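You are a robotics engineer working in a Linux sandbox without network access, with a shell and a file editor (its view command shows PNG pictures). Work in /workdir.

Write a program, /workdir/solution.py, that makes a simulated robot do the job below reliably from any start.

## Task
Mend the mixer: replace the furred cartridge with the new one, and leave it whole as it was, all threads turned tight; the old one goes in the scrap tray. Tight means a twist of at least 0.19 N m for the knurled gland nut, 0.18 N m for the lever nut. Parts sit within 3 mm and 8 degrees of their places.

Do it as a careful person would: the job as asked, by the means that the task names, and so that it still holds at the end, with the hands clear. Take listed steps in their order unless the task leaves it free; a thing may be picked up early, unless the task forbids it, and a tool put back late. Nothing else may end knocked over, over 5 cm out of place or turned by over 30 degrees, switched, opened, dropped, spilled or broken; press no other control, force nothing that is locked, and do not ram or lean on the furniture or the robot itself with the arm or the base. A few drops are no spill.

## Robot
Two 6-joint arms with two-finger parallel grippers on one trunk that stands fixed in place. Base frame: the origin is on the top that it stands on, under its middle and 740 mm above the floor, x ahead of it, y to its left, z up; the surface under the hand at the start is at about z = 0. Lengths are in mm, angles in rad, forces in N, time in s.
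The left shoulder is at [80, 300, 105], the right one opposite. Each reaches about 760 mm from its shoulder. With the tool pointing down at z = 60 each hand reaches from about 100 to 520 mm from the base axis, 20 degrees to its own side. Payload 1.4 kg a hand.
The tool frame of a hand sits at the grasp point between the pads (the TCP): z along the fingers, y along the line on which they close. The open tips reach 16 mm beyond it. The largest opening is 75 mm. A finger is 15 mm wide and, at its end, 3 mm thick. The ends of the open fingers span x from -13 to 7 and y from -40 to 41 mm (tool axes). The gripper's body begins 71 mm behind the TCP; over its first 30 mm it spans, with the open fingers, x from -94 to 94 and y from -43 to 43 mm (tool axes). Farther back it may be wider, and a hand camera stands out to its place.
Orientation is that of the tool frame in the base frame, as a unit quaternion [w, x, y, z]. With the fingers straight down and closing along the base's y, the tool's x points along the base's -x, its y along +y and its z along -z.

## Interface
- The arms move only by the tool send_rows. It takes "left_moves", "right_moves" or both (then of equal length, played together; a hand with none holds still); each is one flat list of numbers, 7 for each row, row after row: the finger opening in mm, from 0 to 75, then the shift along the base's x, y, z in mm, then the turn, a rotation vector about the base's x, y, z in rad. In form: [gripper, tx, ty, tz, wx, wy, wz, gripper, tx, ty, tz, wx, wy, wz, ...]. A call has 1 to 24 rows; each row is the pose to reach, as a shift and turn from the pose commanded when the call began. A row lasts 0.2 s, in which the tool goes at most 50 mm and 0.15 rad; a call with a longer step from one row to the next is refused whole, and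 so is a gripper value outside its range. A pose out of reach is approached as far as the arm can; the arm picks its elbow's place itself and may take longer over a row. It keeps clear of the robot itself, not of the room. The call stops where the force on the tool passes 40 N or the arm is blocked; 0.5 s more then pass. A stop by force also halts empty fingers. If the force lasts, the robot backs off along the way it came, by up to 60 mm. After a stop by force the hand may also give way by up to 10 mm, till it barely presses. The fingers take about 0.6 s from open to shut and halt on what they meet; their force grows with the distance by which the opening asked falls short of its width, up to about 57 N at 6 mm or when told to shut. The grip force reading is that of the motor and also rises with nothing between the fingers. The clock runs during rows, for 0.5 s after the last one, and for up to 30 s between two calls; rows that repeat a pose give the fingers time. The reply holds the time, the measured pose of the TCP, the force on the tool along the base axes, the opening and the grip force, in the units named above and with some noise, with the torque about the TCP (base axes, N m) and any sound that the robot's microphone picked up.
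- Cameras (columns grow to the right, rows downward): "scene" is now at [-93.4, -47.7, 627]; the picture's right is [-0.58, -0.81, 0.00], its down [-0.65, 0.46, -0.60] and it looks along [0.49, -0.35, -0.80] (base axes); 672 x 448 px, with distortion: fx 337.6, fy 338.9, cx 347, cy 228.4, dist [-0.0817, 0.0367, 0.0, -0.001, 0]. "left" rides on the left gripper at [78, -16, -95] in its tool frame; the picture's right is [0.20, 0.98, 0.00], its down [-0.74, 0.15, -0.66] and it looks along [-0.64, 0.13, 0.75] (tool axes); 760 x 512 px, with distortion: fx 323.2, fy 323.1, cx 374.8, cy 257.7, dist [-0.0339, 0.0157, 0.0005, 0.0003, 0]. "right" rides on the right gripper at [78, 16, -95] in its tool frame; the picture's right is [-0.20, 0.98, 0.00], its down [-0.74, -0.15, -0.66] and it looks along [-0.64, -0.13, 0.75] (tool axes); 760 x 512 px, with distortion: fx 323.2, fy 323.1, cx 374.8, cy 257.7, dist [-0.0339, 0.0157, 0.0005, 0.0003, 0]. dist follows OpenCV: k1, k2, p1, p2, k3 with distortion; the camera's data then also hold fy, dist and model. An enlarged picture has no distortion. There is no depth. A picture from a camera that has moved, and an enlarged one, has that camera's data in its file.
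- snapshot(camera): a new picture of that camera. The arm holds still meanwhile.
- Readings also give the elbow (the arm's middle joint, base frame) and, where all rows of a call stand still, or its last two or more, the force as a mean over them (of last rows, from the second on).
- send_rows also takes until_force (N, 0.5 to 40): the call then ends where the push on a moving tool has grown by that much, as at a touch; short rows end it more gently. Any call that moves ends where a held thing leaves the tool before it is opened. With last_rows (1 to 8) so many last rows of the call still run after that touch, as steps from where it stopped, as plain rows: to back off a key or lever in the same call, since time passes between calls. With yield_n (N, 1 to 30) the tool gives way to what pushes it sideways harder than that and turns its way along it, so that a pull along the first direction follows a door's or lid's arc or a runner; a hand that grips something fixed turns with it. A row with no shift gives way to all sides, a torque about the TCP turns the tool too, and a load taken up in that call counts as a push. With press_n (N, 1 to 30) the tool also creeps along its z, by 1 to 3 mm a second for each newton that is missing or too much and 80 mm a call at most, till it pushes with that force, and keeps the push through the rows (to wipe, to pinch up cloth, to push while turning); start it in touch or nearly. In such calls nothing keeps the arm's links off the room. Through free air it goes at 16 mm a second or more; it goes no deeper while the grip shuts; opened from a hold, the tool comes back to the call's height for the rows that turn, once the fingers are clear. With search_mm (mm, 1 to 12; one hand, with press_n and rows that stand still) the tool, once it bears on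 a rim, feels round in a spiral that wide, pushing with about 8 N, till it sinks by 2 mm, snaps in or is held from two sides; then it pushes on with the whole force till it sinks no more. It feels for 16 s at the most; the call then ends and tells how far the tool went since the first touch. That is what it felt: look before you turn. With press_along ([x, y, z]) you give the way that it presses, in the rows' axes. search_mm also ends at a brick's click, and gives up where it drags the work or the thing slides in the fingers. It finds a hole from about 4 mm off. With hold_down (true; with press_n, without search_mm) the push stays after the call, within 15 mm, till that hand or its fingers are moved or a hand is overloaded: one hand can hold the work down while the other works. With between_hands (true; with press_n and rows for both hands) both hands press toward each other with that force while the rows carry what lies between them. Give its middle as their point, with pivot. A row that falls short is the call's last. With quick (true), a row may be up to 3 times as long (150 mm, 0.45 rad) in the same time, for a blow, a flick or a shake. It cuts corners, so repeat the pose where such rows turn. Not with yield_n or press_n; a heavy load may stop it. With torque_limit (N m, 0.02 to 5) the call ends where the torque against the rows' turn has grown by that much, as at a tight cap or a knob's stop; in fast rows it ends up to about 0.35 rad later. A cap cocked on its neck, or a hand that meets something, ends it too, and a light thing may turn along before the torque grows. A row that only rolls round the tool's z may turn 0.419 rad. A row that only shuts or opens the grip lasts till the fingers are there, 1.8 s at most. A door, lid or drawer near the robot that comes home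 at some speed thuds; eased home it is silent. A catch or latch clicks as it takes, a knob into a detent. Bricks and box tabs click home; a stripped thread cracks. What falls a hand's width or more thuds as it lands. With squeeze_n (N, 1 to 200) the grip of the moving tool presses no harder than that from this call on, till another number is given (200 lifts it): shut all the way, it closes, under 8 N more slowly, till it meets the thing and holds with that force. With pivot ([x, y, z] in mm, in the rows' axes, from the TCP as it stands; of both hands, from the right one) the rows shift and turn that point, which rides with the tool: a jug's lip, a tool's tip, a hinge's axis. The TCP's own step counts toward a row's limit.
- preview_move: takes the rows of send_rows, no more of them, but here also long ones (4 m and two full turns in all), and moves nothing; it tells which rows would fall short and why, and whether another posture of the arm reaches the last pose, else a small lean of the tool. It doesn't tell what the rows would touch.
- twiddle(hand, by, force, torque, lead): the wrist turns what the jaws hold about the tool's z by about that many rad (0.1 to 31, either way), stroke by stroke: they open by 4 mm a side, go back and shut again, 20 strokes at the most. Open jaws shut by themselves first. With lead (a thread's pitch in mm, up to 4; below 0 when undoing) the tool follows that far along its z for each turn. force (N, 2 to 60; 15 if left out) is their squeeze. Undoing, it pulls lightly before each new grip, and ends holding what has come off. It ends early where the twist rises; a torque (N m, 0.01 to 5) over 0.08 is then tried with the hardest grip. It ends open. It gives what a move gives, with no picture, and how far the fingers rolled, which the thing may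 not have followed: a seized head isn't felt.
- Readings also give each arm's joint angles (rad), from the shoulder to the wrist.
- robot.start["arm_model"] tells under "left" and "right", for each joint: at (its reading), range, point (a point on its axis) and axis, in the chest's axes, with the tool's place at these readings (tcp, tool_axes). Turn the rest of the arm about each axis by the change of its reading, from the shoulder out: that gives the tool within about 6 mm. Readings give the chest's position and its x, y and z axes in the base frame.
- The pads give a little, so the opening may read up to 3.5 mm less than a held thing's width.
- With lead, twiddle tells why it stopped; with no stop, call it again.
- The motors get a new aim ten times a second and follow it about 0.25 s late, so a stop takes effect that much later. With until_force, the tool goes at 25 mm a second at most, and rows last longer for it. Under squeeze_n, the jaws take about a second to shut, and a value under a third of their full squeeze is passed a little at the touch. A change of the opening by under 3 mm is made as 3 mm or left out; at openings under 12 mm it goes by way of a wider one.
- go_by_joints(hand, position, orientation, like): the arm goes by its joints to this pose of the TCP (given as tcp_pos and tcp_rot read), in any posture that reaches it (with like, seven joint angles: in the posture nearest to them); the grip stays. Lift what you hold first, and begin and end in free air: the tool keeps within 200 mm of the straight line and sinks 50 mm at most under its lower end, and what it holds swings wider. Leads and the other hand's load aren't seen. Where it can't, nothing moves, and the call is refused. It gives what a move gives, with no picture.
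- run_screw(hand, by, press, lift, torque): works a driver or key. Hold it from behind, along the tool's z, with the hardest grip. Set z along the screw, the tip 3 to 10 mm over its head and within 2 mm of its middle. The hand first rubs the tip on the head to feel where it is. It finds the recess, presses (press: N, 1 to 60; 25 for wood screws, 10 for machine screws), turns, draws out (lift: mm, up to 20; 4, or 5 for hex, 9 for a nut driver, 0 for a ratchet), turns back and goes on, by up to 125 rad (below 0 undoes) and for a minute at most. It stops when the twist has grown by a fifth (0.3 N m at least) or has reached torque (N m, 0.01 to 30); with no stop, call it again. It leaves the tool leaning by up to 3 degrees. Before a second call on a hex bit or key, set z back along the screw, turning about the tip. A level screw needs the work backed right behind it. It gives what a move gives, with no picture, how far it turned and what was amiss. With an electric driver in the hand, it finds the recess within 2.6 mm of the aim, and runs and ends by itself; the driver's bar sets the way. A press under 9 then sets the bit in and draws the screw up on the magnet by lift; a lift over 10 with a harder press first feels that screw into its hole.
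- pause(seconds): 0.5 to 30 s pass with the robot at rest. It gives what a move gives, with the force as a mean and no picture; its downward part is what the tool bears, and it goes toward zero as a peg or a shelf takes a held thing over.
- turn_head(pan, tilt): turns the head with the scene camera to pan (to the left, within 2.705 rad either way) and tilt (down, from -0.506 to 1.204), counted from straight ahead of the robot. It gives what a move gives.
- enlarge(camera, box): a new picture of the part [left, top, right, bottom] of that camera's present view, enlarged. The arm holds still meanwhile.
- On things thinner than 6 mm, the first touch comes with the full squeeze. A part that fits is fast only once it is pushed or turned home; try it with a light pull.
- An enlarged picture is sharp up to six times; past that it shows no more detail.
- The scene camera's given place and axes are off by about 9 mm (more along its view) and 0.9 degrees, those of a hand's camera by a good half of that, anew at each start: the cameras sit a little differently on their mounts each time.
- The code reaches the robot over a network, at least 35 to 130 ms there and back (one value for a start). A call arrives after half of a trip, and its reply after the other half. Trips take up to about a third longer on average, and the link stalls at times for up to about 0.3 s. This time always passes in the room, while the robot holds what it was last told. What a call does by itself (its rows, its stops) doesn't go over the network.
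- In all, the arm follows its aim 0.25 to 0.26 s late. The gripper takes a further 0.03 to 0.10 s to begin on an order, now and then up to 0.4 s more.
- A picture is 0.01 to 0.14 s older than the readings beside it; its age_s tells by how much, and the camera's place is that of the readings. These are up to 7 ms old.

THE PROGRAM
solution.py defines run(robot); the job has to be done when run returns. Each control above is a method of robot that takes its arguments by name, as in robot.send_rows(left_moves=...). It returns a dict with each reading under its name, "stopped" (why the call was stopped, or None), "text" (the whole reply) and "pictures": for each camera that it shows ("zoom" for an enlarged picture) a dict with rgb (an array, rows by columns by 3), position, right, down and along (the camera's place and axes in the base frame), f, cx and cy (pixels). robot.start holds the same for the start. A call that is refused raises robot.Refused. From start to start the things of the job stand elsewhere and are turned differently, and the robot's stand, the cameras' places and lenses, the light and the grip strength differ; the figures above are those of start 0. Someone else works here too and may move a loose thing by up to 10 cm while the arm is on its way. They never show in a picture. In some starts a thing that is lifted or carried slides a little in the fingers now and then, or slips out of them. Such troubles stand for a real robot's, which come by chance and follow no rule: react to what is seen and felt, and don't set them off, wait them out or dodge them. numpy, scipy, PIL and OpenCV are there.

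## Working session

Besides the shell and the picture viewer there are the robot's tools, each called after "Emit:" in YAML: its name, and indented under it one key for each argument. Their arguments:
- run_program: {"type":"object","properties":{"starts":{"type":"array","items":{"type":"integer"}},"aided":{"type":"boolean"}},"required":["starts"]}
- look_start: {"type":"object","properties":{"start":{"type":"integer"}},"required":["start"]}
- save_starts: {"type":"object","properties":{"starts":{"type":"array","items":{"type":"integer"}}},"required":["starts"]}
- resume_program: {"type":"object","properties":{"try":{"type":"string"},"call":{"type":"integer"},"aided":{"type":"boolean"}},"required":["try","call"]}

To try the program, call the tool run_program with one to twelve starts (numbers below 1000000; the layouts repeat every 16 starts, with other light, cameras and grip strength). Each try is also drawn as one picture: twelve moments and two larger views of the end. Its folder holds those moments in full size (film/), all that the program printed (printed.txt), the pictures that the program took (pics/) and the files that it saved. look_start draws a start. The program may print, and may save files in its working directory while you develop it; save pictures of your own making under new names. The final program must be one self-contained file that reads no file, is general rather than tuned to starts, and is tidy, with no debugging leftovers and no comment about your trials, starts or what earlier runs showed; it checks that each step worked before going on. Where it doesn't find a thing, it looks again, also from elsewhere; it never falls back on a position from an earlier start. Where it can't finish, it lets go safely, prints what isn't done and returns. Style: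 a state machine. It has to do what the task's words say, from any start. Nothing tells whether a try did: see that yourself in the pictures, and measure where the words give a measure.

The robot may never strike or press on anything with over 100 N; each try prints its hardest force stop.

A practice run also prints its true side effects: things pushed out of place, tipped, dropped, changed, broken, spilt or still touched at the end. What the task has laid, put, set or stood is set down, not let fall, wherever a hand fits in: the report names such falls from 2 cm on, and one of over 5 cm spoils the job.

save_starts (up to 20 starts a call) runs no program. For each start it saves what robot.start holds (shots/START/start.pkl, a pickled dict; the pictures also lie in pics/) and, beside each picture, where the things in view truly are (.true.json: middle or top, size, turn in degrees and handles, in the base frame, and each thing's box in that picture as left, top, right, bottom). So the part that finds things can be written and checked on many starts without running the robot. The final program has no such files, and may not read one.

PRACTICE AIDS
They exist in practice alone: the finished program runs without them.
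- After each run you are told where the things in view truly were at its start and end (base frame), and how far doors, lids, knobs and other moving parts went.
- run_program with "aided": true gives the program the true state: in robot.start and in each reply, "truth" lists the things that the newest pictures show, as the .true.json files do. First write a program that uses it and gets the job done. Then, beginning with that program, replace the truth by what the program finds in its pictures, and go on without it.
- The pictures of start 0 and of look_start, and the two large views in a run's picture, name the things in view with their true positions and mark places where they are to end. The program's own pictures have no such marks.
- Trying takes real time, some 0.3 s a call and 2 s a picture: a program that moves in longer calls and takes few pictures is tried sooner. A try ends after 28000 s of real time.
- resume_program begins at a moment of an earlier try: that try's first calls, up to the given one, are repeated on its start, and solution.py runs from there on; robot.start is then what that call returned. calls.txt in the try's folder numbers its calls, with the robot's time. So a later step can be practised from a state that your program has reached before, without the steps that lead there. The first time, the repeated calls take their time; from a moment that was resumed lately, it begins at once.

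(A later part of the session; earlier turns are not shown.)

```bash
cd /workdir; grep -n "def screw" -A28 solution.py; grep -n "def undo" -A40 solution.py; grep -n "def regrip" -A22 solution.py; sed -n 1950,1965p solution.py
```

```text
1901:    def screw(self, nut, yaw, push, lead=1.0):
1902-        """Turns the gripped nut till the hand faces this yaw, following its thread."""
1903-        arm, first = self.arm, self.facing(nut)
1904-        angles = self.yaws_to(nut, yaw) - self.facing(nut, nut.pose @ self.grip.inverse())
1905-        rises = np.maximum(lead * nut.pitch * angles / (2 * np.pi), nut.seat - nut.pose.p[2])
1906-        poses = [nut.pose.moved(vec(0, 0, rise, 0, 0, angle)) for rise, angle in zip(rises, angles)]
1907-        arm.follow([arm.reach(pose @ self.grip.inverse()) for pose in poses], swing=0.12, push=push)
1908-        nut.pose, nut.wound = poses[-1], nut.wound + first - self.facing(nut)
1909-
1910-    def hold_over(self, place, height):
1911-        """The pose of the tool that holds the part so far above a place."""
1912-        return (place @ carriage(self.held, self.grip)).raised(height)
1913-
1914-    def pass_gate(self, seat, gate):
1915-        """Lowers the held part through a narrow place, trying round about if it lands on the rim."""
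1916-        arm, part = self.arm, self.held
1917-        shifts = np.vstack([np.zeros((2, 3)), circle(0.9, 0, 4), circle(1.8, 0, 5)])
1918-        for attempt, (shift, twist) in enumerate(zip(shifts, itertools.cycle((0, 0, 0.05, -0.05)))):
1919-            arm.slide(self.hold_over(seat, gate + 4), 8)
1920-            if attempt or gate == part.gates[0]:
1921-                self.see_board()
1922-                self.check_hold()
1923-            tool = self.hold_over(seat.moved(np.r_[shift, 0, 0, twist * (part.period > 0)]), 0)
1924-            arm.settle(tool.raised(gate + 3), 0.4)
1925-            arm.rise(tool.p[2] + gate - 5 - arm.pose().p[2], 3)
1926-            if arm.pose().p[2] < tool.p[2] + gate - 2:
1927-                return
1928-        raise Trouble(f'the {part.name} does not go on')
1929-
2002:    def undoing(self):
2003-        return self.askew or self.old in self.stack
2004-
2005-    def chore_done(self):
2006-        self.chores.pop(0)
2007-        return self.decide
2008-
2009-    # States that prepare.
2010-
2011-    def find_mixer(self):
2012-        for pan in None, 0.0, -0.6, 0.6:
2013-            view = self.look_at_scene(pan=pan)
2014-            board = board_in_scene(view, self.mixer)
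2015-            if board:
2016-                break
2017-        else:
2018-            raise Trouble('the mixer was not found')
2019-        self.mixer.pose = board = sharpen(self.look_at_scene(board(BOARD_CORNERS)), board, BOARD_SHAPES[0], 12)
2020-        for part in self.stack:
2021-            part.pose = board.raised(part.seat)
2022-        if self.spot([view], self.leaflet, 0.3, 7.0, board.yaw + np.arange(-0.7, 0.7, 0.03)):
2023-            sheet = Solid(self.leaflet.solids[0].corners, PAPER_EDGE, 6.0)
2024-            self.leaflet.pose = sharpen(view, self.leaflet.pose, sheet, 35)
2025-        self.spot([view], self.tray, 0.4, 5.0)
2026-        self.spot([view], self.new, 0.2, 4.0, [0])
2027-        self.spot([view], self.bottle, 0.2, 6.0)
2028-        self.arm = min(self.arms, key=self.awkwardness)
2029-        return self.chore_done
2030-
2031-    def make_way(self):
2032-        """Lifts the idle arm and folds it away, with a wide berth, since places are still rough."""
2033-        idle = next(arm for arm in self.arms if arm is not self.arm)
2034-
2035-        def merit(tool):
2036-            away = np.linalg.norm(tool.p - self.mixer.pose.p)
2037-            return min(self.room.clearance(idle, [tool], 75, self.room.feet), 60) + 0.3 * min(away, 420)
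2038-
2039-        yaws = SIDE[idle.hand] * np.arange(0, 1.7, 0.2)
2040-        tools = [hand_at(arm_base(idle.hand) + turn_z(yaw) @ vec(215, 0, 200), yaw, -0.25) for yaw in yaws]
2041-        idle.follow(self.room.lifts(idle, idle.q))
2042-        idle.follow(self.room.route(idle, idle.reach(max(tools, key=merit)), 75, margin=55.0))
--
2092:    def undo(self):
2093-        """Unscrews a nut in strokes, the last ending where the hand can rise; a light pull tells if it is free."""
2094-        nut = self.stack[-1]
2095-        middle, pitch = self.choose_grasp(nut)
2096-        low, high = self.arc(nut, pitch, middle)
2097-        nut.tight = False
2098-        for _ in range(10):
2099-            left = max(nut.wound + 1.2, 0) - (middle - self.facing(nut))
2100-            strokes = np.ceil(left / max(high - low, 0.1))
2101-            for _ in range(int(strokes)):
2102-                self.screw(nut, high, -1.0)
2103-                self.regrip(nut, high - left / strokes, pitch)
2104-            self.screw(nut, middle, -1.0)
2105-            if self.pull(nut, 6):
2106-                return self.lift_clear
2107-            self.regrip(nut, low, pitch)
2108-        raise Trouble(f'the {nut.name} does not come off')
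2109-
2110-    def pull_off(self):
2111-        part = self.stack[-1]
2112-        if not self.pull(part, 34):
2113-            raise Trouble(f'the {part.name} is stuck')
2114-        return self.lift_clear
2115-
2116-    def lift_clear(self):
2117-        part, self.askew = self.held, False
2118-        clear = Pose(self.seat(part).p + UP * self.clear_height(part), upright(self.held_pose()).R)
2119-        self.arm.slide(self.hold_over(clear, 0), 8)
2120-        self.check_hold()
2121-        self.withdraw(clear.p[2] + 4)
2122-        if self.is_caught():
2123-            raise Trouble(f'the {part.name} does not come clear')
2124-        return self.decide
2125-
2126-    def park(self):
2127-        """Stands the held part on the mat, at a place that is seen to be free."""
2128-        part, place = self.held, self.parking_place(self.held)
2129-        self.travel(self.hold_over(place, SAFE))
2130-        if not self.is_crowded(place.p):
2131-            self.set_down(place)
2132-            self.lost, self.fumbled = part if self.fumbled else None, False
1894:    def regrip(self, nut, yaw, pitch):
1895-        self.let_go(nut)
1896-        tool = self.swing(nut, yaw, pitch)
1897-        self.see_board()
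1898-        self.arm.settle(tool, 1.2, 4)
1899-        self.close_on(nut)
1900-
1901-    def screw(self, nut, yaw, push, lead=1.0):
1902-        """Turns the gripped nut till the hand faces this yaw, following its thread."""
1903-        arm, first = self.arm, self.facing(nut)
1904-        angles = self.yaws_to(nut, yaw) - self.facing(nut, nut.pose @ self.grip.inverse())
1905-        rises = np.maximum(lead * nut.pitch * angles / (2 * np.pi), nut.seat - nut.pose.p[2])
1906-        poses = [nut.pose.moved(vec(0, 0, rise, 0, 0, angle)) for rise, angle in zip(rises, angles)]
1907-        arm.follow([arm.reach(pose @ self.grip.inverse()) for pose in poses], swing=0.12, push=push)
1908-        nut.pose, nut.wound = poses[-1], nut.wound + first - self.facing(nut)
1909-
1910-    def hold_over(self, place, height):
1911-        """The pose of the tool that holds the part so far above a place."""
1912-        return (place @ carriage(self.held, self.grip)).raised(height)
1913-
1914-    def pass_gate(self, seat, gate):
1915-        """Lowers the held part through a narrow place, trying round about if it lands on the rim."""
1916-        arm, part = self.arm, self.held
        standing_at.p[2] = np.clip(standing_at.p[2], place.p[2] - 6, place.p[2] + 6)
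        self.give_over(standing_at @ part.rest)
        self.let_go(part)
        self.back_off(part)


# ---------------------------------------------------------------- the job

TIGHT = 0.32         # N m, beyond the wrist's own friction
SNUG = 0.21          # N m, which a nut is to take while it still turns
MOST_TROUBLES = 20
FAILURES = Trouble, ValueError, cv2.error     # the last two come of a picture to which nothing can be fitted


class Job(Hands):
    """The state machine. Each state is a method that returns the next one.
```

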